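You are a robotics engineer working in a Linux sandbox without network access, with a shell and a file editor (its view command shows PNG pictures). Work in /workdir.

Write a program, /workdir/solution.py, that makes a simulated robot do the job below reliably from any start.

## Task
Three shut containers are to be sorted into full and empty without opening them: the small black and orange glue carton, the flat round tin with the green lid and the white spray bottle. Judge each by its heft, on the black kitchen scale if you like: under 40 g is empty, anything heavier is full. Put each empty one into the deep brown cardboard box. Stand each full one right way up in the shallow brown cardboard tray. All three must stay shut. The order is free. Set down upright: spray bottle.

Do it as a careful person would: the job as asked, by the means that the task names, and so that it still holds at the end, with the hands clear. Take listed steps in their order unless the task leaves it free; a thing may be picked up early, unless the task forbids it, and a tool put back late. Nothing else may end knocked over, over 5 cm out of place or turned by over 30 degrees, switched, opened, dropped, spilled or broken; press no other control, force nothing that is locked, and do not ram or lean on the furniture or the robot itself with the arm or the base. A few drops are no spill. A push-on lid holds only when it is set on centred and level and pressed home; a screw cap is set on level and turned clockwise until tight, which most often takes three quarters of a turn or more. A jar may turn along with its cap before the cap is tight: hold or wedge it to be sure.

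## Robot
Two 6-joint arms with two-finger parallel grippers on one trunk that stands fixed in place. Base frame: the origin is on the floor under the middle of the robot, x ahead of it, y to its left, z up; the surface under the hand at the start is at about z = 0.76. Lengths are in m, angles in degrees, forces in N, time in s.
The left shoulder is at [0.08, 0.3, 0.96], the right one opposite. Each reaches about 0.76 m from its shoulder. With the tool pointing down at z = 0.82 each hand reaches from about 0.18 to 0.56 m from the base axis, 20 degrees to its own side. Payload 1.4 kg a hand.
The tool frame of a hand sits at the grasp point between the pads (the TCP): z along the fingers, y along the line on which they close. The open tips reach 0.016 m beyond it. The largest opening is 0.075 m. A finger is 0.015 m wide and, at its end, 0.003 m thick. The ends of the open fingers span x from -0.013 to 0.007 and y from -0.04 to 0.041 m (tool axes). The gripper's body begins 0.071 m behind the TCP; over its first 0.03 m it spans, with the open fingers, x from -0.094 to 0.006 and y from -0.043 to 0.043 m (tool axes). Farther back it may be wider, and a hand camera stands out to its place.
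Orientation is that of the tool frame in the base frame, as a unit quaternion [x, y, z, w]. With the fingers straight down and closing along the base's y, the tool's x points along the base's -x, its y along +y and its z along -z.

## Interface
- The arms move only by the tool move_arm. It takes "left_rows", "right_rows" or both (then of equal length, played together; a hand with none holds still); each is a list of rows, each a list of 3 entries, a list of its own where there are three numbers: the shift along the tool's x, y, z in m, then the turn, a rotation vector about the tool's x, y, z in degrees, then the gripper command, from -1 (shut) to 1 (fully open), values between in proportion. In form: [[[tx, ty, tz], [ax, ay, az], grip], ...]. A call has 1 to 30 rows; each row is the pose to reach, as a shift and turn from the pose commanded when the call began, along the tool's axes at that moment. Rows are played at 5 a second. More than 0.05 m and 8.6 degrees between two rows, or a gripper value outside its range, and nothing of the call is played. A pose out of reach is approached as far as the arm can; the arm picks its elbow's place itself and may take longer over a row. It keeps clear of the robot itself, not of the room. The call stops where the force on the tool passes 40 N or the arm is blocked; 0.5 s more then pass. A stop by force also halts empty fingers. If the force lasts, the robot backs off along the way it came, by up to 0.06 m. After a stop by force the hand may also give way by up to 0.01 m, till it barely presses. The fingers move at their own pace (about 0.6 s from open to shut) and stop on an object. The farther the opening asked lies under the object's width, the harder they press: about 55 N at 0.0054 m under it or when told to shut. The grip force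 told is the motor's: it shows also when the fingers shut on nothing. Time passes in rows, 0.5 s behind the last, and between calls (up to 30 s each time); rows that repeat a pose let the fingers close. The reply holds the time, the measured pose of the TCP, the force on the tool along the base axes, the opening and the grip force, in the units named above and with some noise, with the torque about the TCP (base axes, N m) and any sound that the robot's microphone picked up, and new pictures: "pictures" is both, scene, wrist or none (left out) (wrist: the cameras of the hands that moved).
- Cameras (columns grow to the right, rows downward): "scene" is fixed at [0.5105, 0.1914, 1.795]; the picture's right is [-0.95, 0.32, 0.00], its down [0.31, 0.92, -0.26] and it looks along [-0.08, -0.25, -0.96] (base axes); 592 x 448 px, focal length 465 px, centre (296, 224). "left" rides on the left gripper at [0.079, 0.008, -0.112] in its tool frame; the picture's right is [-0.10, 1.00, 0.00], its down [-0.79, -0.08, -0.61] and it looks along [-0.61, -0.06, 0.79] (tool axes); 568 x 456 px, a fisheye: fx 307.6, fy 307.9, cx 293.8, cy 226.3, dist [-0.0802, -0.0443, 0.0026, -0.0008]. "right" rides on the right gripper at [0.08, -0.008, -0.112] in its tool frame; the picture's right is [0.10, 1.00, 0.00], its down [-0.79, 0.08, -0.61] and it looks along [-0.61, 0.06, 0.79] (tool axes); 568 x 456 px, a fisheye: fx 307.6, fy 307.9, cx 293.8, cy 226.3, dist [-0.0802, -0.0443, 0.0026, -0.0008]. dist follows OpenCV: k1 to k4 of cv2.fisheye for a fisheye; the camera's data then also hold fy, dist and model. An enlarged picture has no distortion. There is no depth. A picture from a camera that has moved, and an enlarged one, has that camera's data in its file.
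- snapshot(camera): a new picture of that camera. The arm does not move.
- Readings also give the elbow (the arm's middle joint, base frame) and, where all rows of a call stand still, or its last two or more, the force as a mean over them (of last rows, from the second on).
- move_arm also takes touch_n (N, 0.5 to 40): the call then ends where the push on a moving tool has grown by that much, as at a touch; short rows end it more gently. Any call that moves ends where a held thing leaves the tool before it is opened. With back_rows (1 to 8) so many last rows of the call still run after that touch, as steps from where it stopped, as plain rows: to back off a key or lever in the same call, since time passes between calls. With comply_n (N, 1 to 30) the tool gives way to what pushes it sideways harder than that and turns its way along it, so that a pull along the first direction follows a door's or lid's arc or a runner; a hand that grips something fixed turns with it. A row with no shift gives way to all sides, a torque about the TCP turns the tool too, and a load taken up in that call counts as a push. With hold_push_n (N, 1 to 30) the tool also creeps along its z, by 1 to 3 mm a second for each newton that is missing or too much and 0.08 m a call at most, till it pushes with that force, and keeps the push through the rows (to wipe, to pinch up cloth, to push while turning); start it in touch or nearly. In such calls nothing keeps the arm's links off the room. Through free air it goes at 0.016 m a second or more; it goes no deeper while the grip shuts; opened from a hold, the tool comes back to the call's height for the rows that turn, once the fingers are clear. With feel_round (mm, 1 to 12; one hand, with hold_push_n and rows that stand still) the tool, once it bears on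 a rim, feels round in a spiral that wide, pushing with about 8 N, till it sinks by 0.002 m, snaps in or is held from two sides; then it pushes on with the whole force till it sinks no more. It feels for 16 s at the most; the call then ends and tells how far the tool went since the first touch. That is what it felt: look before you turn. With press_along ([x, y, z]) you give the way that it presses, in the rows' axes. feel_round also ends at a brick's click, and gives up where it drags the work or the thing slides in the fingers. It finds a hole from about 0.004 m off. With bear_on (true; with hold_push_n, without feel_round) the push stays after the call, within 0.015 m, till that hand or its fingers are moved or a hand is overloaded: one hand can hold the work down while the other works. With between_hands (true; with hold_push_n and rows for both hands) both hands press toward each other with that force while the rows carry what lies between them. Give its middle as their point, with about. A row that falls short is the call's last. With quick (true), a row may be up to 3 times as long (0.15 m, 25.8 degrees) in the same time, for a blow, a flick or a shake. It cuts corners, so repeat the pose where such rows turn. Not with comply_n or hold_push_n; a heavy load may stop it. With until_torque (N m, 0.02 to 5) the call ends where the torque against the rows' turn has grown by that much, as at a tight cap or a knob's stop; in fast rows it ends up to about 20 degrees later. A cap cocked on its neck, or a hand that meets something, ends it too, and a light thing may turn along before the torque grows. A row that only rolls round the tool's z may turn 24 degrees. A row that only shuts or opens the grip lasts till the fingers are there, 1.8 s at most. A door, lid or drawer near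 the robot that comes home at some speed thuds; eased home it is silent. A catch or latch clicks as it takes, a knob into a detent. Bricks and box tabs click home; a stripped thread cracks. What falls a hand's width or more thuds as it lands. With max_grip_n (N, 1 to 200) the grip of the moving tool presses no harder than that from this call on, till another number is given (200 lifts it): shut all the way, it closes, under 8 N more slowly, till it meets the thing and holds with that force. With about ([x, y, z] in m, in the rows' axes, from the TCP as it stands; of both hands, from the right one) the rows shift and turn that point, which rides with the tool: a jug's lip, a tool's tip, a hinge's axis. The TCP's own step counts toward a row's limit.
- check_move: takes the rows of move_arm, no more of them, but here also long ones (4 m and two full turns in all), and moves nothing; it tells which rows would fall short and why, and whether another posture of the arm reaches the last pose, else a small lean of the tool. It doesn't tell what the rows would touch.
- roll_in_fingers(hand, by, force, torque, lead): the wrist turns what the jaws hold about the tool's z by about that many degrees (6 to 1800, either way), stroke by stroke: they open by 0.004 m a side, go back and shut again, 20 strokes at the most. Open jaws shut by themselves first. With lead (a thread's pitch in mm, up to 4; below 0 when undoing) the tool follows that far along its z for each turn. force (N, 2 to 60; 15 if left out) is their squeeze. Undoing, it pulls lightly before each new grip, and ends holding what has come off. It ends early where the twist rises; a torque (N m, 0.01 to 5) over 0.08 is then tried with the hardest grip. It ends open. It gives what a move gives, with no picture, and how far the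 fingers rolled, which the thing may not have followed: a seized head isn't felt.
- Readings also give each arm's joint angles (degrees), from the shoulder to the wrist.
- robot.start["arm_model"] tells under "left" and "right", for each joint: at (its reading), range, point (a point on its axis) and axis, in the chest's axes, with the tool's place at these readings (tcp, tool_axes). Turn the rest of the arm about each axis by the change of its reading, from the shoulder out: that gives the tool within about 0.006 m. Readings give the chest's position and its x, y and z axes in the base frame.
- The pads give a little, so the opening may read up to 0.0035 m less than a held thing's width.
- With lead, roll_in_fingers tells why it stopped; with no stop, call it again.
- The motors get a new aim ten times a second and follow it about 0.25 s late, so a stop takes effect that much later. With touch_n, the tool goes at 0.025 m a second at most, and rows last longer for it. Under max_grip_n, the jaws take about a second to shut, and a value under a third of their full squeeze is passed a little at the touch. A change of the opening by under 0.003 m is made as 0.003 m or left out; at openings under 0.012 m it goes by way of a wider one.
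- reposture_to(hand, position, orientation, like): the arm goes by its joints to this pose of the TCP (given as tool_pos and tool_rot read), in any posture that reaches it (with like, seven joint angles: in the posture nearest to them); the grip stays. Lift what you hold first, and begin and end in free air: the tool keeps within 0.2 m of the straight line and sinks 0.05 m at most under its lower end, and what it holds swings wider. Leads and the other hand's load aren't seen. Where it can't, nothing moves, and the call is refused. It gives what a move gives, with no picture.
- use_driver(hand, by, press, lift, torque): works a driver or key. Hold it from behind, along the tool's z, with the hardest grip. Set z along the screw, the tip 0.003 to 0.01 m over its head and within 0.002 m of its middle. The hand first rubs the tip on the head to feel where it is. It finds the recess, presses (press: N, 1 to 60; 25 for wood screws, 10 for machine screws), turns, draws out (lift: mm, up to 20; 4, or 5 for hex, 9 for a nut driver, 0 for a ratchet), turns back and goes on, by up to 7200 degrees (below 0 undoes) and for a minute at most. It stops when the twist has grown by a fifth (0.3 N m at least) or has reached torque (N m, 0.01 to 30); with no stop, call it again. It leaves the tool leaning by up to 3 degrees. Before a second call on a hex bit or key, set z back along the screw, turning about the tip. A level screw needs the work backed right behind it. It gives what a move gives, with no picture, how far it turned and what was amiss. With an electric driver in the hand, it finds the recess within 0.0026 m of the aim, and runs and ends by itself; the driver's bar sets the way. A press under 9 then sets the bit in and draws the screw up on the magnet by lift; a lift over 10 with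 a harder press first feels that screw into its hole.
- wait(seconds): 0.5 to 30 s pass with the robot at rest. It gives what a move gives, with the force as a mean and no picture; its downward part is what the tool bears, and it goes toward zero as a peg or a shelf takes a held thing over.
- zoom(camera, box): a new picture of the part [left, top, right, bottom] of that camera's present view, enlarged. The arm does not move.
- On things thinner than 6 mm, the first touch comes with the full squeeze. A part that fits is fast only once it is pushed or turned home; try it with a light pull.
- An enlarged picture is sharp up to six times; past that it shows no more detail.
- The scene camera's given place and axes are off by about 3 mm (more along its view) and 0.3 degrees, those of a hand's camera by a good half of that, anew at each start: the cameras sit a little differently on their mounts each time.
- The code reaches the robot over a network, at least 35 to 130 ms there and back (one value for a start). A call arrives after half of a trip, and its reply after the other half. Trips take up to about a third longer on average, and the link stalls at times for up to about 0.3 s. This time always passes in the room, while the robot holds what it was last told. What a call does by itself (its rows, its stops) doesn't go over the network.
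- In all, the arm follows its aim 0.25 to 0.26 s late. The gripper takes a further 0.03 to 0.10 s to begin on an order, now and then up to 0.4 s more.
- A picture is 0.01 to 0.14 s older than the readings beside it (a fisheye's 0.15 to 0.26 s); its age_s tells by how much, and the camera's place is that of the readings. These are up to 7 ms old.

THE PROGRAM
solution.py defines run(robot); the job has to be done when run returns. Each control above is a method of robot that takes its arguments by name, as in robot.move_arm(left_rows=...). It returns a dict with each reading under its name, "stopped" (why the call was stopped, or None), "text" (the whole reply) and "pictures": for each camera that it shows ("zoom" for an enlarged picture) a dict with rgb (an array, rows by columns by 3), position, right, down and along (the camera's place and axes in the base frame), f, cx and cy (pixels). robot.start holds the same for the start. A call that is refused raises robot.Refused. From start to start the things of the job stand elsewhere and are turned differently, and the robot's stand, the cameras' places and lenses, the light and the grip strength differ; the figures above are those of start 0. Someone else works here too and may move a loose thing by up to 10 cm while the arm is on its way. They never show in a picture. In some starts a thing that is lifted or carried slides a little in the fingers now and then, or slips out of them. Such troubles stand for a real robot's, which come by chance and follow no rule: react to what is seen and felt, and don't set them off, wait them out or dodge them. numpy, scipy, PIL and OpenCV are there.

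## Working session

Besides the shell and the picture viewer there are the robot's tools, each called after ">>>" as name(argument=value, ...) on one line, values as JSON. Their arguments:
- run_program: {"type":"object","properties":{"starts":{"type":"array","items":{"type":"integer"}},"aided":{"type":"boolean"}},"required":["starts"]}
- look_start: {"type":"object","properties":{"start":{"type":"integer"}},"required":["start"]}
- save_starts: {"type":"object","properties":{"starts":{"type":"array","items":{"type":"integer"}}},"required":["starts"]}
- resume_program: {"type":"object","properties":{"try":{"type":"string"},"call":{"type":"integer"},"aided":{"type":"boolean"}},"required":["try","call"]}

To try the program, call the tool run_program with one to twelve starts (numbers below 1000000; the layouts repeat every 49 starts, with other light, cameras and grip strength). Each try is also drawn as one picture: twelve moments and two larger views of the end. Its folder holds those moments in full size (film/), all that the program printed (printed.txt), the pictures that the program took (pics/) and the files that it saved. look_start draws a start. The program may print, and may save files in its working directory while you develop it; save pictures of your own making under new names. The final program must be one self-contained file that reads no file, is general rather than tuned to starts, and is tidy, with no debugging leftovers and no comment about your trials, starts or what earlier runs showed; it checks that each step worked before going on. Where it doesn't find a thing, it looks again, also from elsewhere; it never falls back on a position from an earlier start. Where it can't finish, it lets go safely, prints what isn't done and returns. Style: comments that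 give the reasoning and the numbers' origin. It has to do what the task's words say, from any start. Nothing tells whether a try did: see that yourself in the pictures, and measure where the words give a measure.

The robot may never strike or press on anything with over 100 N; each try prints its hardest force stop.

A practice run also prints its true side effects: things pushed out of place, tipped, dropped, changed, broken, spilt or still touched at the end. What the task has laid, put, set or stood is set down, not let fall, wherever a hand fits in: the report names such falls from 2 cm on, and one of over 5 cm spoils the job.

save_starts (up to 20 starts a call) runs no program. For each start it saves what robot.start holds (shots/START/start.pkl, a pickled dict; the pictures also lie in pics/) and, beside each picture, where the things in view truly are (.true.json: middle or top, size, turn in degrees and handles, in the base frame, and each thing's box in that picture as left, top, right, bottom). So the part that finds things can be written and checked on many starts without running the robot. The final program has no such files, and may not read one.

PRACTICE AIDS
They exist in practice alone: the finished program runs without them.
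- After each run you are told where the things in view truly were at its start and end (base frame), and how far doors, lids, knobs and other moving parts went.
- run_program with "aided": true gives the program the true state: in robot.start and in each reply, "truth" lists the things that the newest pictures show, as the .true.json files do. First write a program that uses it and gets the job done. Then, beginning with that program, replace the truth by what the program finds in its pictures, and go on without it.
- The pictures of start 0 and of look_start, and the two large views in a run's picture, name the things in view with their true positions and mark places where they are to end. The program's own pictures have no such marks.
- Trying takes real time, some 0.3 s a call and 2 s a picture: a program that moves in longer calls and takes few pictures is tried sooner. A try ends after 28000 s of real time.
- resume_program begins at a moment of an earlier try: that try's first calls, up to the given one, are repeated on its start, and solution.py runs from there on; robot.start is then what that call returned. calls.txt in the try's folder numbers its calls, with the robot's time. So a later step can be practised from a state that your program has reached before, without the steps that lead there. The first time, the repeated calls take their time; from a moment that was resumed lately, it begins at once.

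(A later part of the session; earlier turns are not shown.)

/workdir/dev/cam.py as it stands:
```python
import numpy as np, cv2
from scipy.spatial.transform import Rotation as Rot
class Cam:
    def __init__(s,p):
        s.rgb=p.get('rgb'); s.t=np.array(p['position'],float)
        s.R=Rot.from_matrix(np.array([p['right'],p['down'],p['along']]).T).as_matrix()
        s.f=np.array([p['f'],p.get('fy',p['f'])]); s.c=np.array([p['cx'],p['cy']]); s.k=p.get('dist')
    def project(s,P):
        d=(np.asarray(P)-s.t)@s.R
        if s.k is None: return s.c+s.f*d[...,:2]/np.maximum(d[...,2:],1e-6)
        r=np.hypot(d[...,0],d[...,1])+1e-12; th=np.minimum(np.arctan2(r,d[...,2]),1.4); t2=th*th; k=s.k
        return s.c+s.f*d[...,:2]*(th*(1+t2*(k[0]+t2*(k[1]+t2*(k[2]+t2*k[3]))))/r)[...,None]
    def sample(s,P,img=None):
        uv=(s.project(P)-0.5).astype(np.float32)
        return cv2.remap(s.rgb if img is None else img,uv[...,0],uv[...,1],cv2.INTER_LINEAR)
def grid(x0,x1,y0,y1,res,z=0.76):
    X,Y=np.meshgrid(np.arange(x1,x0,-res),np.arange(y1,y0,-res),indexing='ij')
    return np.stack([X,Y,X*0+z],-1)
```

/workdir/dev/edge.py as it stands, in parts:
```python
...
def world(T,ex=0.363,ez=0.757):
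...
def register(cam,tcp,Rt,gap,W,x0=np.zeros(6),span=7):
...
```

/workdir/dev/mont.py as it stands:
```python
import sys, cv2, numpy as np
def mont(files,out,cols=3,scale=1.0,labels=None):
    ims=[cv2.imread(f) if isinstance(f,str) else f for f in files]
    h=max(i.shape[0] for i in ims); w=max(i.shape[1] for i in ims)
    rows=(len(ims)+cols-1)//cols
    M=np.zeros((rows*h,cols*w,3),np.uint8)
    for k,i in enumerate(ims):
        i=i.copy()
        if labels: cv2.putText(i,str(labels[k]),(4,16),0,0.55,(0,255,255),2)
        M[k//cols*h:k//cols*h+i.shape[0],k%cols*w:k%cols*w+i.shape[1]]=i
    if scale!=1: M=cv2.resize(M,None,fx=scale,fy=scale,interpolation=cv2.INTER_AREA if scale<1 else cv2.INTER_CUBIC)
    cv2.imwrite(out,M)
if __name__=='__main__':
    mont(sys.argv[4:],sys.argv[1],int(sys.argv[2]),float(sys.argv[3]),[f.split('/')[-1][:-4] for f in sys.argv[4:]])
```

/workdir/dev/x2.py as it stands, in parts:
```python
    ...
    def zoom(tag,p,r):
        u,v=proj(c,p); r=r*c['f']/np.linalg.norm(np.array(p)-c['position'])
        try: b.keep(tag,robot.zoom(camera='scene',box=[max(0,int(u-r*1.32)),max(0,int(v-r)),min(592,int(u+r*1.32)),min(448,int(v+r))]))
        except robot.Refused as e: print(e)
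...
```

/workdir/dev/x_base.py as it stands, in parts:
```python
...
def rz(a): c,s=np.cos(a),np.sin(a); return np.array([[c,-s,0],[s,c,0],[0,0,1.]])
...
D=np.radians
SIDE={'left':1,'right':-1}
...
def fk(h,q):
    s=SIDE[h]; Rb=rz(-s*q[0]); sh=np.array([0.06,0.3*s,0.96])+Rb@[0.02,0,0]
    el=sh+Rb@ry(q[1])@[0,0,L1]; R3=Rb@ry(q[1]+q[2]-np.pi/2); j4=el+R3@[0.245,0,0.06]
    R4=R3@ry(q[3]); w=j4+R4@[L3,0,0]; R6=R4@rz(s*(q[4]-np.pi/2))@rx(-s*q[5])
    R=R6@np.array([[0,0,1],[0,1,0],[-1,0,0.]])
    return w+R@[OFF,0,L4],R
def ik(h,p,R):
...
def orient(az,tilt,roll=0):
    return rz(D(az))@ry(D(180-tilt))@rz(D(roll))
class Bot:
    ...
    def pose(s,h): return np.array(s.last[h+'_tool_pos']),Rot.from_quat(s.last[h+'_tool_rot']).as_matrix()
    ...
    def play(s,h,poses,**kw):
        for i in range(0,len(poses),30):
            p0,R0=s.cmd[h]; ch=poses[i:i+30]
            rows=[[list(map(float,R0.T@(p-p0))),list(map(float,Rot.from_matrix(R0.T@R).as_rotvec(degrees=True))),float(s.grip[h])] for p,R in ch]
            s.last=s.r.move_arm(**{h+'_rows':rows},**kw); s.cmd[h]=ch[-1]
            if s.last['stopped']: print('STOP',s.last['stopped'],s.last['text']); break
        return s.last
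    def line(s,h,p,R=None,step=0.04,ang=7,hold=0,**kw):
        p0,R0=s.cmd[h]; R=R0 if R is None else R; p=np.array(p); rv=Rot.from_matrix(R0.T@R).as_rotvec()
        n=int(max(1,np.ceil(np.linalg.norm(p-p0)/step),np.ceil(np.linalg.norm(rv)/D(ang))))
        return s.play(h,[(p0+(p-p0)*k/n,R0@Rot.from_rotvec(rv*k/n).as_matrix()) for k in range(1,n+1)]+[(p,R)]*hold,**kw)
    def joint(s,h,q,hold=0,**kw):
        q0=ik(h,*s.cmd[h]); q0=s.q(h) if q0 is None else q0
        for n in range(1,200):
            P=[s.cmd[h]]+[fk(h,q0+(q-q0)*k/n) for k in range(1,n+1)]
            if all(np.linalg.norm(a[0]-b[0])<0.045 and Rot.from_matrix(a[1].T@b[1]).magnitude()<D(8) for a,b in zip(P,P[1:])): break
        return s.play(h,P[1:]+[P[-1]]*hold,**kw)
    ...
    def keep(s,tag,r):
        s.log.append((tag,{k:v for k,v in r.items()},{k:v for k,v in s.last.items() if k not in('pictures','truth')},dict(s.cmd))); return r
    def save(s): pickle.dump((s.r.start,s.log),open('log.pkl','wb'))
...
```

View /workdir/runs/010_start6/film.png

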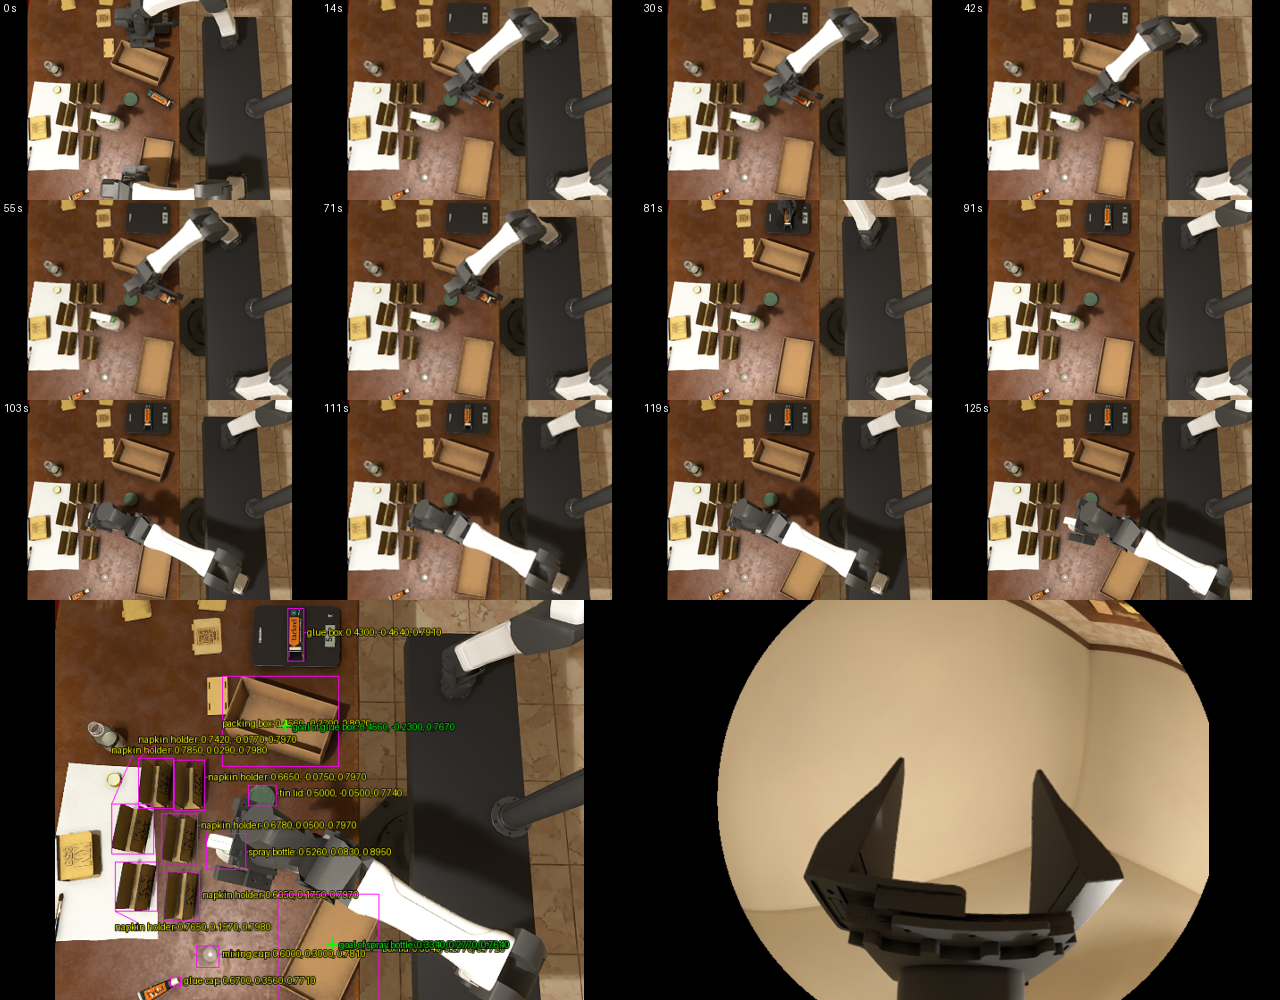

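```bash
cd /workdir; P=runs/010_start6/pics; python3 dev/mont.py dev/m.png 4 0.7 $P/029_right.png $P/034_right.png $P/069_right.png $P/073_zoom.png $P/075_left.png $P/080_left.png $P/081_left.png $P/084_left.png; sed -n 8,32p runs/010_start6/printed.txt
```

```text
grip t 47.8 gap 0.0338 gf 4.8 F [-2.2, -0.85, 1.85] err [3.  2.3 5. ] None
time_s: 47.8
left_tool_pos: [0.206, 0.5056, 1.3092]
left_tool_rot: [-0.376, 0.729, 0.263, 0.507]
left_contact_force: [-0.3, 0.2, -0.4]
left_mean force: [0.23, -0.27, -0.56]
left_torque: [-0.04, 0.05, -0.04]
left_finger_gap: 0.075
left_gripper_force: 0.1
left_joint angles: [-54.6, -20.0, 0.0, 60.3, 70.0, 90.0, -0.1]
left_elbow: [0.0189, 0.2429, 1.2079]
right_tool_pos: [0.3667, -0.0567, 0.7774]
right_tool_rot: [0.253, 0.967, -0.004, -0.011]
right_contact_force: [-2.5, -1.2, 2.2]
right_mean force: [-2.2, -0.85, 1.85]
right_torque: [0.01, -0.13, 0.0]
right_finger_gap: 0.0338
right_gripper_force: 4.8
right_joint angles: [32.5, 43.5, 0.0, 92.6, 45.1, 89.3, 61.7]
right_elbow: [0.23, -0.192, 1.152]
right joints allow a turn about the tool's z of: [50.0, -190.0]
chest position: [0.0001, 0.0, 0.96]
chest axes: [[1.0, 0.0, 0.0], [0.0, 1.0, 0.0], [0.0, 0.0, 1.0]]
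lift t 49.4 gap 0.0338 gf 4.6 F [-0.6, -1.14, -2.3] err [-2.7 -1.2 -5.6] None
    glue box [0.364, -0.054, 0.843] -29.0 0
```

View /workdir/dev/m.png

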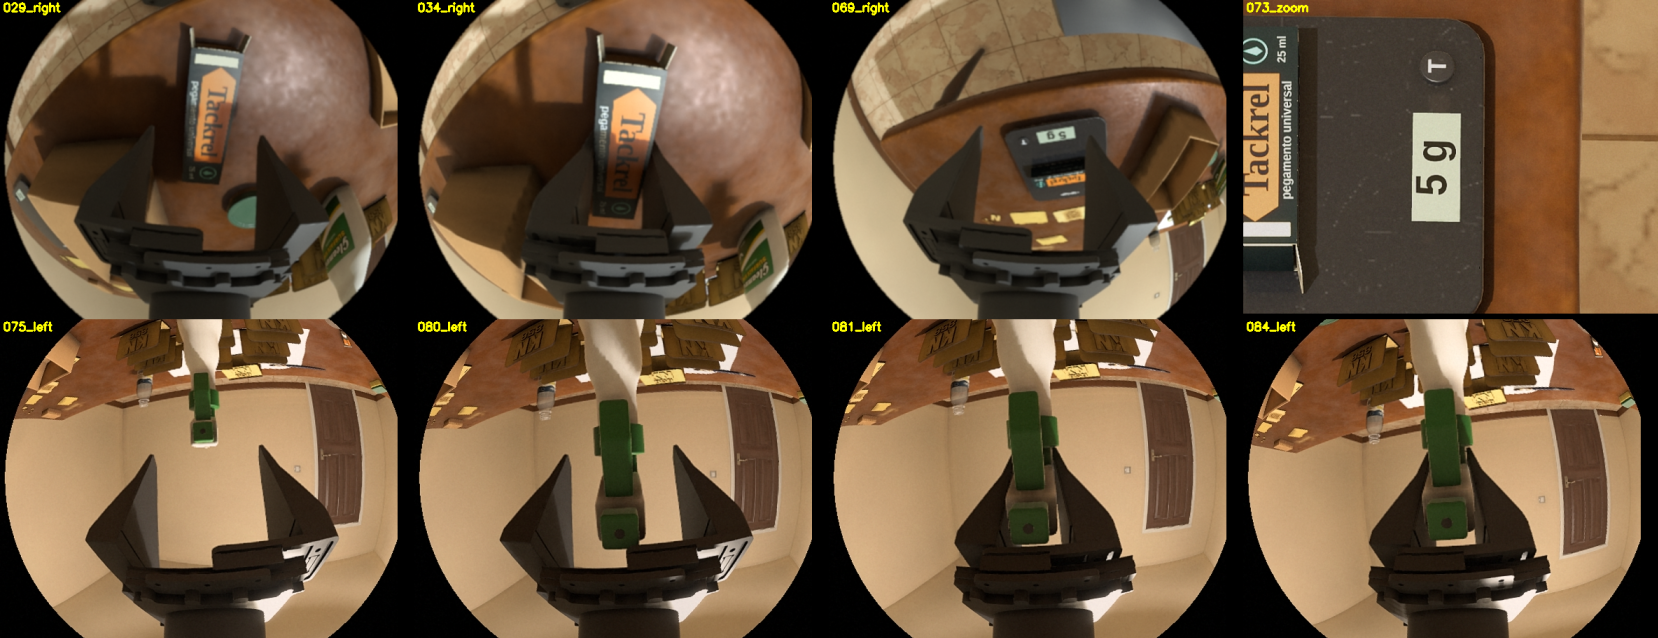

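```bash
cd /workdir; cat > dev/t11.py <<'E'
import sys,pickle,glob; sys.path.insert(0,'dev')
from x_base import *
def jac(h,q):
    p,R=fk(h,q); J=np.zeros((6,6))
    for i in range(6):
        d=np.zeros(6); d[i]=1e-5; p2,R2=fk(h,q+d); J[:3,i]=(p2-p)/1e-5; J[3:,i]=Rot.from_matrix(R2@R.T).as_rotvec()/1e-5
    return J
X=[];Y=[]
for f in glob.glob('runs/*/log.pkl'):
    try: st,log=pickle.load(open(f,'rb'))
    except Exception as e: print(f,e); continue
    for e in log:
        if len(e)<4: continue
        l,cmd=e[2],e[3]
        for h in SIDE:
            if h+'_mean force' not in l: continue
            qc=ik(h,*cmd[h])
            if qc is None: continue
            q=D(np.array(l[h+'_joint angles'])[[0,1,3,4,5,6]])
            X.append(q-qc); Y.append(jac(h,q).T@np.r_[l[h+'_mean force'],l[h+'_torque']])
X=np.array(X);Y=np.array(Y); print(len(X))
for j in range(6):
    A=np.c_[X[:,j],np.ones(len(X))]; c=np.linalg.lstsq(A,Y[:,j],rcond=None)[0]; print(j,c,np.std(Y[:,j]-A@c),np.degrees(X[:,j].std()))
E
python3 dev/t11.py
```

```text
338
0 [-0.5763  0.2032] 0.1901612278511371 0.3391570973975583
1 [-2.5513  0.1838] 0.43160571589284247 0.5237042087332527
2 [20.7371  0.3941] 0.841155838960139 0.701086468932704
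3 [-18.2819   0.3425] 0.6078471039657302 0.40591670019282333
4 [-1.5657 -0.1175] 0.11693393649652194 0.424665623901252
5 [0.9582 0.0309] 0.05847719281400761 0.23352067775414637
```

```bash
cd /workdir; cat > dev/x5.py <<'E'
ALL=[]
def rec(b,h,tag):
    l=b.last; ALL.append((tag,h,b.q(h),ik(h,*b.cmd[h]),l.get(h+'_mean force'),l[h+'_torque'],l[h+'_contact_force']))
def settle(b,h,p,R,n=2,gain=1,qc=None,tag='',**kw):
    qd=ik(h,p,R); qc=qd.copy() if qc is None else qc
    b.line(h,*fk(h,qc),hold=3,**kw); rec(b,h,tag)
    for i in range(n):
        qc=qc+gain*(qd-b.q(h)); b.line(h,*fk(h,qc),hold=3,**kw); rec(b,h,tag)
    return qc-qd
def tr(r): return {t['name']:t for t in r['truth']}
def show(b,h,tag):
    l=b.last; print(tag,'t',l['time_s'],'gap',l[h+'_finger_gap'],'gf',l[h+'_gripper_force'],'F',l.get(h+'_mean force'),'pos',b.pose(h)[0],l['stopped'])
def things(b,names):
    r=b.r.snapshot(camera='scene'); T=tr(r)
    for n in names:
        if n in T: print('   ',n,T[n]['centre'],T[n]['yaw'],T[n]['tilt'])
def best(h,p,azs,tilts):
    for t in tilts:
        for az in azs:
            R=orient(az,t)
            if ik(h,p,R) is not None and ik(h,p+[0,0,.1],R) is not None: return R,az,t
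def run(robot):
    b=Bot(robot); T=tr(robot.start)
    for h,s in SIDE.items():
        p,R=b.cmd[h]
        if p[2]<0.95: b.line(h,p+[-0.03,0,0.07])
        b.joint(h,D([-55,-20,60,70,90,0]),hold=2)
    T.update(tr(robot.snapshot(camera='scene')))
    h='right'; s=np.array(T['kitchen scale']['centre'])+[0.03,0,0]; s[2]=0.80; R=orient(-20,10)
    b.grip[h]=-1; b.joint(h,ik(h,s+[0,0,.1],R)); b.line(h,s,hold=2)
    for k in range(36):
        r=b.line(h,s-[0,0,.0013*k],hold=3,pictures='wrist' if k==0 else None)
        if k==0: b.keep('w',r)
        b.keep('z',robot.zoom(camera=h,box=[170,0,420,200]))
    b.line(h,s+[0,0,.14]); b.grip[h]=1
    # tin
    c=np.array(T['tin lid']['centre']); c[2]=0.777; az=np.degrees(np.arctan2(c[1]+.3,c[0]-.06))-15; R,az,t=best(h,c,[az],[20,30,40]); print('tin',az,t)
    b.joint(h,ik(h,c+[0,0,.13],R)); W=world(T,0); x=np.zeros(6)
    for dz in (0.08,0.04):
        settle(b,h,c+[0,0,dz],R,1,0.7); r=b.keep('w',robot.snapshot(camera=h)); p,Rt=b.pose(h)
        x,qual,sd,_=register(Cam(r['pictures'][h]),p,Rt,0.075,W,x); print('reg',np.degrees(x[:3]),x[3:]*1000,qual)
    Rc=Rot.from_rotvec(x[:3]).as_matrix().T@R; cc=c-x[3:]
    settle(b,h,cc+[0,0,.025],Rc,2,0.7); b.keep('w',robot.snapshot(camera=h)); off=settle(b,h,cc,Rc,2,0.6); show(b,h,'tin down'); b.keep('w',robot.snapshot(camera=h))
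    b.grip[h]=-1; b.keep('w',b.line(h,b.cmd[h][0],hold=7,max_grip_n=20,pictures='wrist')); show(b,h,'grip')
    b.line(h,cc+[0,0,.13],Rc,hold=2); show(b,h,'lift'); things(b,['needle tin','tin lid'])
    s[2]=0.795; R2=orient(-20,t); b.joint(h,ik(h,s+[0,0,.11],R2)); settle(b,h,s+[0,0,.02],R2,1,.7); things(b,['needle tin','tin lid'])
    for k in range(1,9): b.line(h,s+[0,0,.02-.005*k],hold=2); show(b,h,'lower')
    b.grip[h]=1; b.line(h,b.cmd[h][0],hold=4); b.line(h,s+[-.03,0,.06],hold=2); b.keep('z',robot.zoom(camera=h,box=[170,0,420,200])); things(b,['needle tin','tin lid'])
    b.line(h,s+[-.03,0,.14]); b.joint(h,D([-55,-20,60,70,90,0]),hold=2)
    h='left'; c=T['spray bottle']; p=np.array(c['centre'])+rz(D(c['yaw']))@[.003,0,0]; p[2]=1.008
    R,az,t=best(h,p,[c['yaw'],c['yaw']+180],[60,75,90]); print('bottle',az,t)
    b.joint(h,ik(h,p-R[:,2]*.1,R),hold=2); off=settle(b,h,p,R,1,.7,tag='free')
    b.grip[h]=-1; b.keep('w',b.line(h,b.cmd[h][0],hold=8,max_grip_n=200,pictures='wrist')); show(b,h,'grip'); things(b,['spray bottle'])
    for dz in(.02,.04,.06,.08):
        off=settle(b,h,p+[0,0,dz],R,2,.8,ik(h,p+[0,0,dz],R)+off,'load',step=.015); show(b,h,'lift'); print(np.degrees(off)); things(b,['spray bottle'])
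    for d in([-.1,.05,.08],[-.15,.15,.08],[-.15,.15,.11],[-.15,.15,.08],[0,0,.08],[0,0,.04],[0,0,.02]):
        off=settle(b,h,p+d,R,1,.8,ik(h,p+d,R)+off,'load',step=.025); show(b,h,'move'); print(np.degrees(off)); things(b,['spray bottle'])
    for f in (1,.75,.5,.25,0):
        b.line(h,*fk(h,ik(h,p,R)+off*f),step=.01,hold=2); show(b,h,'down'); things(b,['spray bottle'])
    b.grip[h]=1; b.line(h,b.cmd[h][0],hold=5); show(b,h,'open'); b.line(h,b.cmd[h][0]-R[:,2]*.1,hold=2); things(b,['spray bottle'])
    b.save(); pickle.dump(ALL,open('all.pkl','wb'))
E
sed -i "s/print('STOP',s.last\['stopped'\],s.last\['text'\])/print('STOP',s.last['stopped'])/" dev/x_base.py
cat dev/x_base.py dev/cam.py > solution.py; grep -v -E '^from (cam|x_base)' dev/edge.py >> solution.py; cat dev/x5.py >> solution.py
```

```text
(no output)
```

>>> run_program(starts=[22], aided=true)

```text
start 22: the program crashed; ended at 16 s after 10 calls; force stops 0; side effects: none; picture: runs/011_start22/film.png
truly, at the start (base frame, m): glue box middle [0.354, 0.062, 0.773], turned 84.0 degrees; packing box middle [0.454, -0.222, 0.802], turned -5.0 degrees; needle tin middle [0.55, 0.0, 0.768], turned 90.0 degrees; carton lid top [0.493, 0.398, 0.764], turned -78.0 degrees; spray bottle middle [0.578, 0.103, 0.895], turned 1.0 degrees; box lid middle [0.493, 0.398, 0.772], turned -78.0 degrees; kitchen scale middle [0.48, -0.42, 0.769], turned -90.0 degrees; kitchen scale tare button middle [0.394, -0.475, 0.779], slid to -0.0 (shut 0.0, open 0.002); spray bottle trigger middle [0.542, 0.103, 0.985], turned to -0.0 degrees (shut 0.0, open 20.0); mixing cup middle [0.65, 0.35, 0.781], turned 90.0 degrees; slotted base middle [0.67, -0.26, 0.763], turned 94.0 degrees; glue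 box flap middle [0.348, 0.012, 0.777], turned to 90.0 degrees (shut 90.0, open 0.0); napkin holder middle [0.715, 0.225, 0.797], turned 88.0 degrees; tin lid middle [0.55, 0.0, 0.774], turned 90.0 degrees; engraved panel middle [0.708, -0.423, 0.761], turned 96.0 degrees; glue cap middle [0.72, 0.406, 0.771], turned -144.0 degrees
truly, at the end (base frame, m): glue box middle [0.354, 0.062, 0.773], turned 84.0 degrees; packing box middle [0.454, -0.222, 0.802], turned -5.0 degrees; needle tin middle [0.55, 0.0, 0.768], turned 90.0 degrees; carton lid top [0.493, 0.398, 0.764], turned -78.0 degrees; spray bottle middle [0.578, 0.103, 0.895], turned 1.0 degrees; kitchen scale middle [0.48, -0.42, 0.769], turned -90.0 degrees; kitchen scale tare button middle [0.394, -0.475, 0.779], slid to -0.0 (shut 0.0, open 0.002); engraved panel middle [0.708, -0.423, 0.761], turned 96.0 degrees; slotted base middle [0.67, -0.26, 0.763], turned 94.0 degrees; plain panel middle [0.698, -0.547, 0.761], turned 85.0 degrees; wooden letter n middle [0.68, -0.645, 0.761], turned 65.0 degrees; wooden letter k middle [0.7, -0.68, 0.761], turned 110.0 degrees; scorched panel middle [0.899, -0.517, 0.761], turned 102.0 degrees; tin lid middle [0.55, 0.0, 0.774], turned 90.0 degrees; napkin holder middle [0.715, -0.025, 0.797], turned 93.0 degrees
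truly, parts that move: kitchen scale tare button slides from 0 (shut) to 2 (open) mm: -0 at the start, -0 to -0 on the way, -0 at the end; spray bottle trigger turns from 0 (shut) to 20 (open) degrees: -0 at the start, -0 to -0 on the way, -0 at the end; glue box flap turns from 90 (shut) to 0 (open) degrees: 90 at the start, 90 to 90 on the way, 90 at the end
Traceback (most recent call last):
  File "solution.py", line 196, in run
    r=b.line(h,s-[0,0,.0013*k],hold=3,pictures='wrist' if k==0 else None)
  File "solution.py", line 44, in line
    return s.play(h,[(p0+(p-p0)*k/n,R0@Rot.from_rotvec(rv*k/n).as_matrix()) for k in range(1,n+1)]+[(p,R)]*hold,**kw)
           ~~~~~~^^^^^^^^^^^^^^^^^^^^^^^^^^^^^^^^^^^^^^^^^^^^^^^^^^^^^^^^^^^^^^^^^^^^^^^^^^^^^^^^^^^^^^^^^^^^^^^^^^^^
  File "solution.py", line 38, in play
    s.last=s.r.move_arm(**{h+'_rows':rows},**kw); s.cmd[h]=ch[-1]
           ~~~~~~~~~~~~^^^^^^^^^^^^^^^^^^^^^^^^^
Refused: pictures must be both, scene, wrist or none
```

```bash
cd /workdir; sed -i "s/if k==0 else None/if k==0 else 'none'/" dev/x5.py solution.py
```

```text
(no output)
```

>>> run_program(starts=[22], aided=true)

```text
start 22: the program ran to its end; ended at 184 s after 171 calls; force stops 0; side effects: none; picture: runs/012_start22/film.png
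truly, at the start (base frame, m): glue box middle [0.354, 0.062, 0.773], turned 84.0 degrees; packing box middle [0.454, -0.222, 0.802], turned -5.0 degrees; needle tin middle [0.55, 0.0, 0.768], turned 90.0 degrees; carton lid top [0.493, 0.398, 0.764], turned -78.0 degrees; spray bottle middle [0.578, 0.103, 0.895], turned 1.0 degrees; box lid middle [0.493, 0.398, 0.772], turned -78.0 degrees; kitchen scale middle [0.48, -0.42, 0.769], turned -90.0 degrees; kitchen scale tare button middle [0.394, -0.475, 0.779], slid to -0.0 (shut 0.0, open 0.002); spray bottle trigger middle [0.542, 0.103, 0.985], turned to -0.0 degrees (shut 0.0, open 20.0); mixing cup middle [0.65, 0.35, 0.781], turned 90.0 degrees; slotted base middle [0.67, -0.26, 0.763], turned 94.0 degrees; glue box flap middle [0.348, 0.012, 0.777], turned to 90.0 degrees (shut 90.0, open 0.0); napkin holder middle [0.715, 0.225, 0.797], turned 88.0 degrees; tin lid middle [0.55, 0.0, 0.774], turned 90.0 degrees; engraved panel middle [0.708, -0.423, 0.761], turned 96.0 degrees; glue cap middle [0.72, 0.406, 0.771], turned -144.0 degrees
truly, at the end (base frame, m): glue box middle [0.354, 0.062, 0.773], turned 84.0 degrees; packing box middle [0.454, -0.222, 0.802], turned -5.0 degrees; needle tin middle [0.518, -0.419, 0.786], turned 54.0 degrees; carton lid top [0.493, 0.398, 0.764], turned -78.0 degrees; spray bottle middle [0.578, 0.108, 0.895], turned 0.0 degrees; spray bottle trigger middle [0.541, 0.108, 0.985], turned to -0.0 degrees (shut 0.0, open 20.0); napkin holder middle [0.728, 0.1, 0.797], turned 86.0 degrees; napkin holder middle [0.715, 0.225, 0.797], turned 88.0 degrees; napkin holder middle [0.715, -0.025, 0.797], turned 93.0 degrees; mixing cup middle [0.65, 0.35, 0.781], turned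 90.0 degrees; box lid middle [0.493, 0.398, 0.772], turned -78.0 degrees; napkin holder middle [0.792, -0.027, 0.797], turned 89.0 degrees; napkin holder middle [0.815, 0.207, 0.798], turned 86.0 degrees; napkin holder middle [0.835, 0.079, 0.798], turned 84.0 degrees
truly, parts that move: kitchen scale tare button slides from 0 (shut) to 2 (open) mm: -0 at the start, -0 to -0 on the way, -0 at the end; spray bottle trigger turns from 0 (shut) to 20 (open) degrees: -0 at the start, -0 to -0 on the way, -0 at the end; glue box flap turns from 90 (shut) to 0 (open) degrees: 90 at the start, 90 to 90 on the way, 90 at the end

[-0.1454 -2.5379 -3.0993 -5.8339  1.2713 -0.4228]
    spray bottle [0.57, 0.109, 0.917] 0.0 3
lift t 142.6 gap 0.024 gf 59.0 F [5.08, -2.49, -7.3] pos [0.5819 0.1019 1.065 ] None
[ 0.0411 -3.759  -1.7528 -6.8172  1.7272 -0.2639]
    spray bottle [0.575, 0.106, 0.945] 0.0 2
lift t 147.1 gap 0.024 gf 59.1 F [3.0, -1.37, -6.2] pos [0.5798 0.1042 1.0877] None
[-0.0124 -3.4694 -1.9568 -7.2807  1.3831 -0.105 ]
    spray bottle [0.574, 0.109, 0.968] 0.0 1
move t 150.9 gap 0.024 gf 58.8 F [2.77, -2.25, -4.9] pos [0.4799 0.154  1.0899] None
[-0.0121 -3.1902 -1.8121 -7.8167  1.2001 -0.1133]
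    spray bottle [0.474, 0.157, 0.972] 0.0 1
move t 154.7 gap 0.024 gf 58.9 F [2.27, -0.8, -5.24] pos [0.4301 0.2536 1.0909] None
[ 0.0279 -2.8474 -1.8043 -7.395   0.1619 -0.1581]
    spray bottle [0.424, 0.254, 0.973] 0.0 1
move t 157.9 gap 0.024 gf 58.9 F [-2.32, 0.25, -10.21] pos [0.4294 0.2532 1.1138] None
[ 0.0679 -1.6391 -2.3855 -7.33    0.1637 -0.2028]
    spray bottle [0.421, 0.254, 0.996] 0.0 1
move t 161.0 gap 0.024 gf 59.6 F [2.45, -0.1, -6.61] pos [0.4307 0.2523 1.0849] None
[ 0.1879 -2.3363 -2.1377 -8.1084  0.4855 -0.1675]
    spray bottle [0.422, 0.254, 0.967] 0.0 2
move t 165.5 gap 0.024 gf 58.8 F [-9.13, 5.2, -13.24] pos [0.5806 0.1017 1.0862] None
[-0.0388 -2.1115 -2.7597 -7.0201  1.1935 -0.0081]
    spray bottle [0.574, 0.106, 0.967] 0.0 1
move t 168.6 gap 0.024 gf 58.6 F [6.87, -4.54, -5.74] pos [0.5824 0.1019 1.0402] None
[-0.1056 -3.2548 -2.1164 -7.7491  1.4214 -0.0087]
    spray bottle [0.575, 0.106, 0.92] 0.0 1
move t 171.6 gap 0.024 gf 58.7 F [2.05, -1.52, -8.3] pos [0.5814 0.1033 1.025 ] None
[-0.0923 -3.4456 -2.147  -7.7166  1.6494 -0.0092]
    spray bottle [0.574, 0.107, 0.905] 0.0 1
down t 173.3 gap 0.024 gf 59.1 F [5.98, -3.54, -4.26] pos [0.583  0.1021 1.0147] None
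    spray bottle [0.578, 0.107, 0.895] 0.0 0
down t 174.8 gap 0.024 gf 58.8 F [3.91, -2.24, -3.64] pos [0.5825 0.1025 1.0137] None
    spray bottle [0.578, 0.107, 0.895] 0.0 0
down t 176.3 gap 0.024 gf 59.1 F [0.45, -0.15, -2.21] pos [0.5818 0.1018 1.0129] None
    spray bottle [0.578, 0.107, 0.895] 0.0 0
down t 177.8 gap 0.024 gf 58.9 F [4.57, -2.42, 1.46] pos [0.5818 0.1024 1.0118] None
    spray bottle [0.578, 0.107, 0.895] 0.0 0
down t 179.4 gap 0.024 gf 58.9 F [2.76, -1.93, 3.07] pos [0.5815 0.1033 1.0109] None
    spray bottle [0.578, 0.107, 0.895] 0.0 0
open t 182.5 gap 0.0749 gf 0.0 F [0.27, -0.46, 0.32] pos [0.5812 0.1028 1.011 ] None
    spray bottle [0.578, 0.108, 0.895] 0.0 0
```

```bash
cd /workdir; head -36 runs/012_start22/printed.txt; P=runs/012_start22/pics; ls $P/*right.png | tr '\n' ' '; python3 dev/mont.py dev/m.png 10 0.28 $P/*zoom.png; python3 dev/mont.py dev/m2.png 3 0.8 $(ls $P/*right.png | tail -6)
python3 - <<'E'
import sys,pickle; sys.path.insert(0,'dev')
from x_base import *
def jac(h,q):
    p,R=fk(h,q); J=np.zeros((6,6))
    for i in range(6):
        d=np.zeros(6); d[i]=1e-5; p2,R2=fk(h,q+d); J[:3,i]=(p2-p)/1e-5; J[3:,i]=Rot.from_matrix(R2@R.T).as_rotvec()/1e-5
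    return J
A=pickle.load(open('runs/012_start22/all.pkl','rb'))
X=[];Y=[]
for tag,h,q,qc,F,T,_ in A:
    if F is None or h!='left': continue
    J=jac(h,q); t=J.T@np.r_[F,T]; X.append(q-qc);Y.append(t)
    print(tag,np.degrees(q-qc).round(1),t.round(2),(J.T@[0,0,-1,0,0,0]).round(2))
X=np.array(X);Y=np.array(Y)
for j in range(6):
    A=np.c_[X[:,j],np.ones(len(X))]; c=np.linalg.lstsq(A,Y[:,j],rcond=None)[0]; print(j,c,np.std(Y[:,j]-A@c))
E
```

```text
tin 16.476839349583983 30
reg [-2.7039  3.5861 -4.5279] [ 4.5455 -5.6033 -6.1771] 0.8962963
reg [-2.7174  3.9261 -4.5755] [ 5.7477 -5.2654 -5.122 ] 0.9818182
tin down t 89.1 gap 0.0749 gf 0.1 F [2.66, 1.84, 2.62] pos [0.5458 0.0056 0.7853] None
grip t 92.2 gap 0.0656 gf 17.1 F [-4.53, -3.27, 1.86] pos [0.5454 0.0056 0.7851] None
lift t 94.1 gap 0.0656 gf 17.4 F [-0.86, -0.64, -2.73] pos [0.5427 0.002  0.902 ] None
    needle tin [0.547, -0.004, 0.883] 92.0 2
    tin lid [0.547, -0.004, 0.89] 92.0 2
    needle tin [0.512, -0.417, 0.799] 50.0 5
    tin lid [0.512, -0.417, 0.806] 50.0 5
lower t 101.5 gap 0.0656 gf 17.7 F [-0.67, 0.39, 1.63] pos [ 0.5109 -0.4215  0.8118] None
lower t 102.7 gap 0.0656 gf 16.7 F [0.31, -0.08, 1.93] pos [ 0.5107 -0.4216  0.8073] None
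lower t 104.0 gap 0.0656 gf 17.6 F [0.07, -0.48, 2.29] pos [ 0.5118 -0.4216  0.8045] None
lower t 105.2 gap 0.0656 gf 17.0 F [-0.18, -0.21, 3.72] pos [ 0.5143 -0.4224  0.8038] None
lower t 106.4 gap 0.0656 gf 16.8 F [-1.46, -0.04, 4.49] pos [ 0.5175 -0.4233  0.8032] None
lower t 107.6 gap 0.0653 gf 17.1 F [-2.73, 0.4, 6.73] pos [ 0.5176 -0.4229  0.8019] None
lower t 108.8 gap 0.0653 gf 16.8 F [-4.77, 0.67, 9.26] pos [ 0.5176 -0.4232  0.8015] None
lower t 110.0 gap 0.0653 gf 16.9 F [-4.4, 1.16, 11.58] pos [ 0.5178 -0.4235  0.801 ] None
    needle tin [0.518, -0.419, 0.786] 54.0 0
    tin lid [0.518, -0.419, 0.792] 54.0 0
bottle 1.0 60
grip t 128.5 gap 0.024 gf 58.9 F [-4.52, 1.84, -0.14] pos [0.5825 0.1008 1.0107] None
    spray bottle [0.578, 0.104, 0.895] 0.0 0
lift t 133.1 gap 0.024 gf 59.0 F [-2.25, 0.74, -4.02] pos [0.5761 0.1041 1.0139] None
[-0.0919 -0.4913 -1.2659 -2.6961  0.5754 -0.4216]
    spray bottle [0.566, 0.11, 0.897] 0.0 3
lift t 138.0 gap 0.024 gf 58.4 F [0.39, -0.56, -9.71] pos [0.58   0.1026 1.0359] None
[-0.1454 -2.5379 -3.0993 -5.8339  1.2713 -0.4228]
    spray bottle [0.57, 0.109, 0.917] 0.0 3
lift t 142.6 gap 0.024 gf 59.0 F [5.08, -2.49, -7.3] pos [0.5819 0.1019 1.065 ] None
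[ 0.0411 -3.759  -1.7528 -6.8172  1.7272 -0.2639]
    spray bottle [0.575, 0.106, 0.945] 0.0 2
lift t 147.1 gap 0.024 gf 59.1 F [3.0, -1.37, -6.2] pos [0.5798 0.1042 1.0877] None
[-0.0124 -3.4694 -1.9568 -7.2807  1.3831 -0.105 ]
    spray bottle [0.574, 0.109, 0.968] 0.0 1
move t 150.9 gap 0.024 gf 58.8 F [2.77, -2.25, -4.9] pos [0.4799 0.154  1.0899] None
runs/012_start22/pics/000_right.png runs/012_start22/pics/010_right.png runs/012_start22/pics/096_right.png runs/012_start22/pics/099_right.png runs/012_start22/pics/104_right.png runs/012_start22/pics/109_right.png runs/012_start22/pics/110_right.png free [ 0.3 -0.4 -0.1  0.9  0.5  0.6] [-0.41  0.24  1.39  1.02  0.28 -0.09] [ 0.    0.53  0.42  0.17 -0.03 -0.  ]
free [ 0.3 -0.4 -0.3  0.4  0.4  0.3] [ 0.14 -0.15  0.71  0.61  0.09 -0.03] [ 0.    0.54  0.42  0.17 -0.03 -0.  ]
load [ 0.2  0.1  1.   1.8 -0.2  0.4] [-0.46  1.92  3.51  2.09  0.28 -0.06] [ 0.    0.53  0.41  0.16 -0.03  0.  ]
load [ 0.1  0.6  1.4  3.  -0.7  0.4] [-0.25  2.12  3.05  1.66  0.15 -0.  ] [ 0.    0.53  0.41  0.16 -0.03  0.  ]
load [ 0.1  1.   1.9  4.2 -1.2  0.4] [ 0.04  1.86  1.96  0.91 -0.08  0.06] [ 0.    0.53  0.41  0.16 -0.03  0.  ]
load [ 0.1  1.8  3.2  4.8 -1.2  0.4] [-0.54  4.76  5.32  2.66  0.02 -0.02] [ 0.    0.52  0.41  0.15 -0.03  0.  ]
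load [ 0.2  2.8  3.2  6.2 -1.3  0.4] [-0.26  5.17  4.62  1.99 -0.2   0.01] [ 0.    0.53  0.41  0.16 -0.03  0.  ]
load [ 0.1  3.8  2.6  7.2 -1.6  0.3] [ 0.24  5.18  3.9   1.45 -0.43  0.06] [ 0.    0.53  0.42  0.16 -0.03  0.  ]
load [ 0.   3.4  2.3  6.3 -1.6  0.3] [-0.25  5.11  4.93  2.37 -0.17  0.02] [ 0.    0.54  0.42  0.17 -0.03  0.  ]
load [-0.1  3.9  1.6  7.  -1.8  0.2] [ 0.47  3.88  1.66 -0.1  -0.52  0.2 ] [ 0.    0.54  0.42  0.17 -0.03  0.  ]
load [-0.1  4.5  0.9  7.6 -2.   0.2] [ 0.35  4.34  2.15  0.14 -0.54  0.16] [ 0.    0.54  0.42  0.17 -0.03  0.  ]
load [ 0.   3.6  1.8  7.2 -1.4  0.2] [-0.41  5.18  4.85  2.38 -0.09 -0.05] [ 0.    0.53  0.42  0.17 -0.03  0.  ]
load [ 0.   3.4  2.   7.3 -1.4  0.1] [ 0.42  3.46  1.68  0.09 -0.42  0.1 ] [ 0.    0.53  0.42  0.17 -0.03  0.  ]
load [-0.   3.3  2.1  7.5 -1.3  0. ] [ 0.07  3.65  2.15  0.44 -0.27  0.09] [ 0.    0.53  0.42  0.17 -0.03  0.  ]
load [ 0.   3.1  1.8  8.  -1.2  0.1] [ 0.79  2.51  0.99 -0.19 -0.53  0.17] [ 0.    0.42  0.42  0.17 -0.03  0.  ]
load [ 0.   2.8  1.7  8.1 -1.   0.1] [ 0.53  2.55  1.63  0.31 -0.45  0.11] [ 0.    0.42  0.42  0.17 -0.03  0.  ]
load [-0.   2.8  1.8  7.3  0.1  0.2] [ 0.36  2.01  1.34  0.09 -0.24  0.14] [ 0.    0.35  0.43  0.19 -0.01  0.  ]
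load [-0.1  2.4  1.8  7.5 -0.2  0.2] [ 0.18  2.03  1.86  0.47 -0.17  0.07] [ 0.    0.35  0.43  0.18 -0.01 -0.  ]
load [-0.1  1.3  2.5  7.3 -0.2  0.2] [-0.21  3.15  4.76  2.3   0.   -0.03] [ 0.    0.35  0.43  0.19 -0.01 -0.  ]
load [-0.1  1.4  3.2  7.2 -0.4  0.3] [-0.01  3.13  4.49  2.13 -0.08  0.01] [ 0.    0.35  0.43  0.18 -0.01 -0.  ]
load [-0.2  2.5  2.1  8.3 -0.6  0.2] [ 0.47  2.17  1.42  0.14 -0.29  0.11] [ 0.    0.35  0.43  0.18 -0.01  0.  ]
load [-0.   2.8  1.8  8.8 -0.5  0.2] [-0.09  2.62  2.53  0.79 -0.07  0.02] [ 0.    0.35  0.43  0.18 -0.01  0.  ]
load [ 0.1  2.1  2.9  6.7 -1.4 -0. ] [-0.92  5.56  6.28  3.57  0.14 -0.18] [ 0.    0.54  0.42  0.17 -0.03 -0.  ]
load [ 0.1  2.2  2.8  7.2 -1.5 -0.1] [-0.85  5.62  6.54  3.82  0.15 -0.23] [ 0.    0.53  0.42  0.17 -0.03  0.  ]
load [ 0.1  3.5  2.   7.9 -1.5  0. ] [ 0.76  3.37  1.04 -0.32 -0.63  0.13] [ 0.    0.54  0.42  0.17 -0.03  0.  ]
load [ 0.1  3.9  2.7  7.  -1.7 -0.1] [ 1.01  3.72  1.12 -0.37 -0.72  0.22] [ 0.    0.54  0.42  0.17 -0.03  0.  ]
load [ 0.1  3.5  2.2  7.7 -1.7  0. ] [ 0.5   3.54  1.39 -0.01 -0.53  0.11] [ 0.    0.53  0.42  0.17 -0.03 -0.  ]
load [-0.   3.7  2.2  7.7 -1.9 -0.1] [ 0.44  4.55  3.02  0.95 -0.46  0.04] [ 0.    0.53  0.42  0.17 -0.03  0.  ]
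0 [-74.8632   0.1304] 0.4561963518868171
1 [41.6832  1.5252] 1.1505868625477051
2 [67.626   0.5478] 1.3814664004468702
3 [-6.2115  1.8095] 1.1424999953769177
4 [14.1736  0.0409] 0.21920251741496774
5 [-6.051   0.0624] 0.10255661924538362
```

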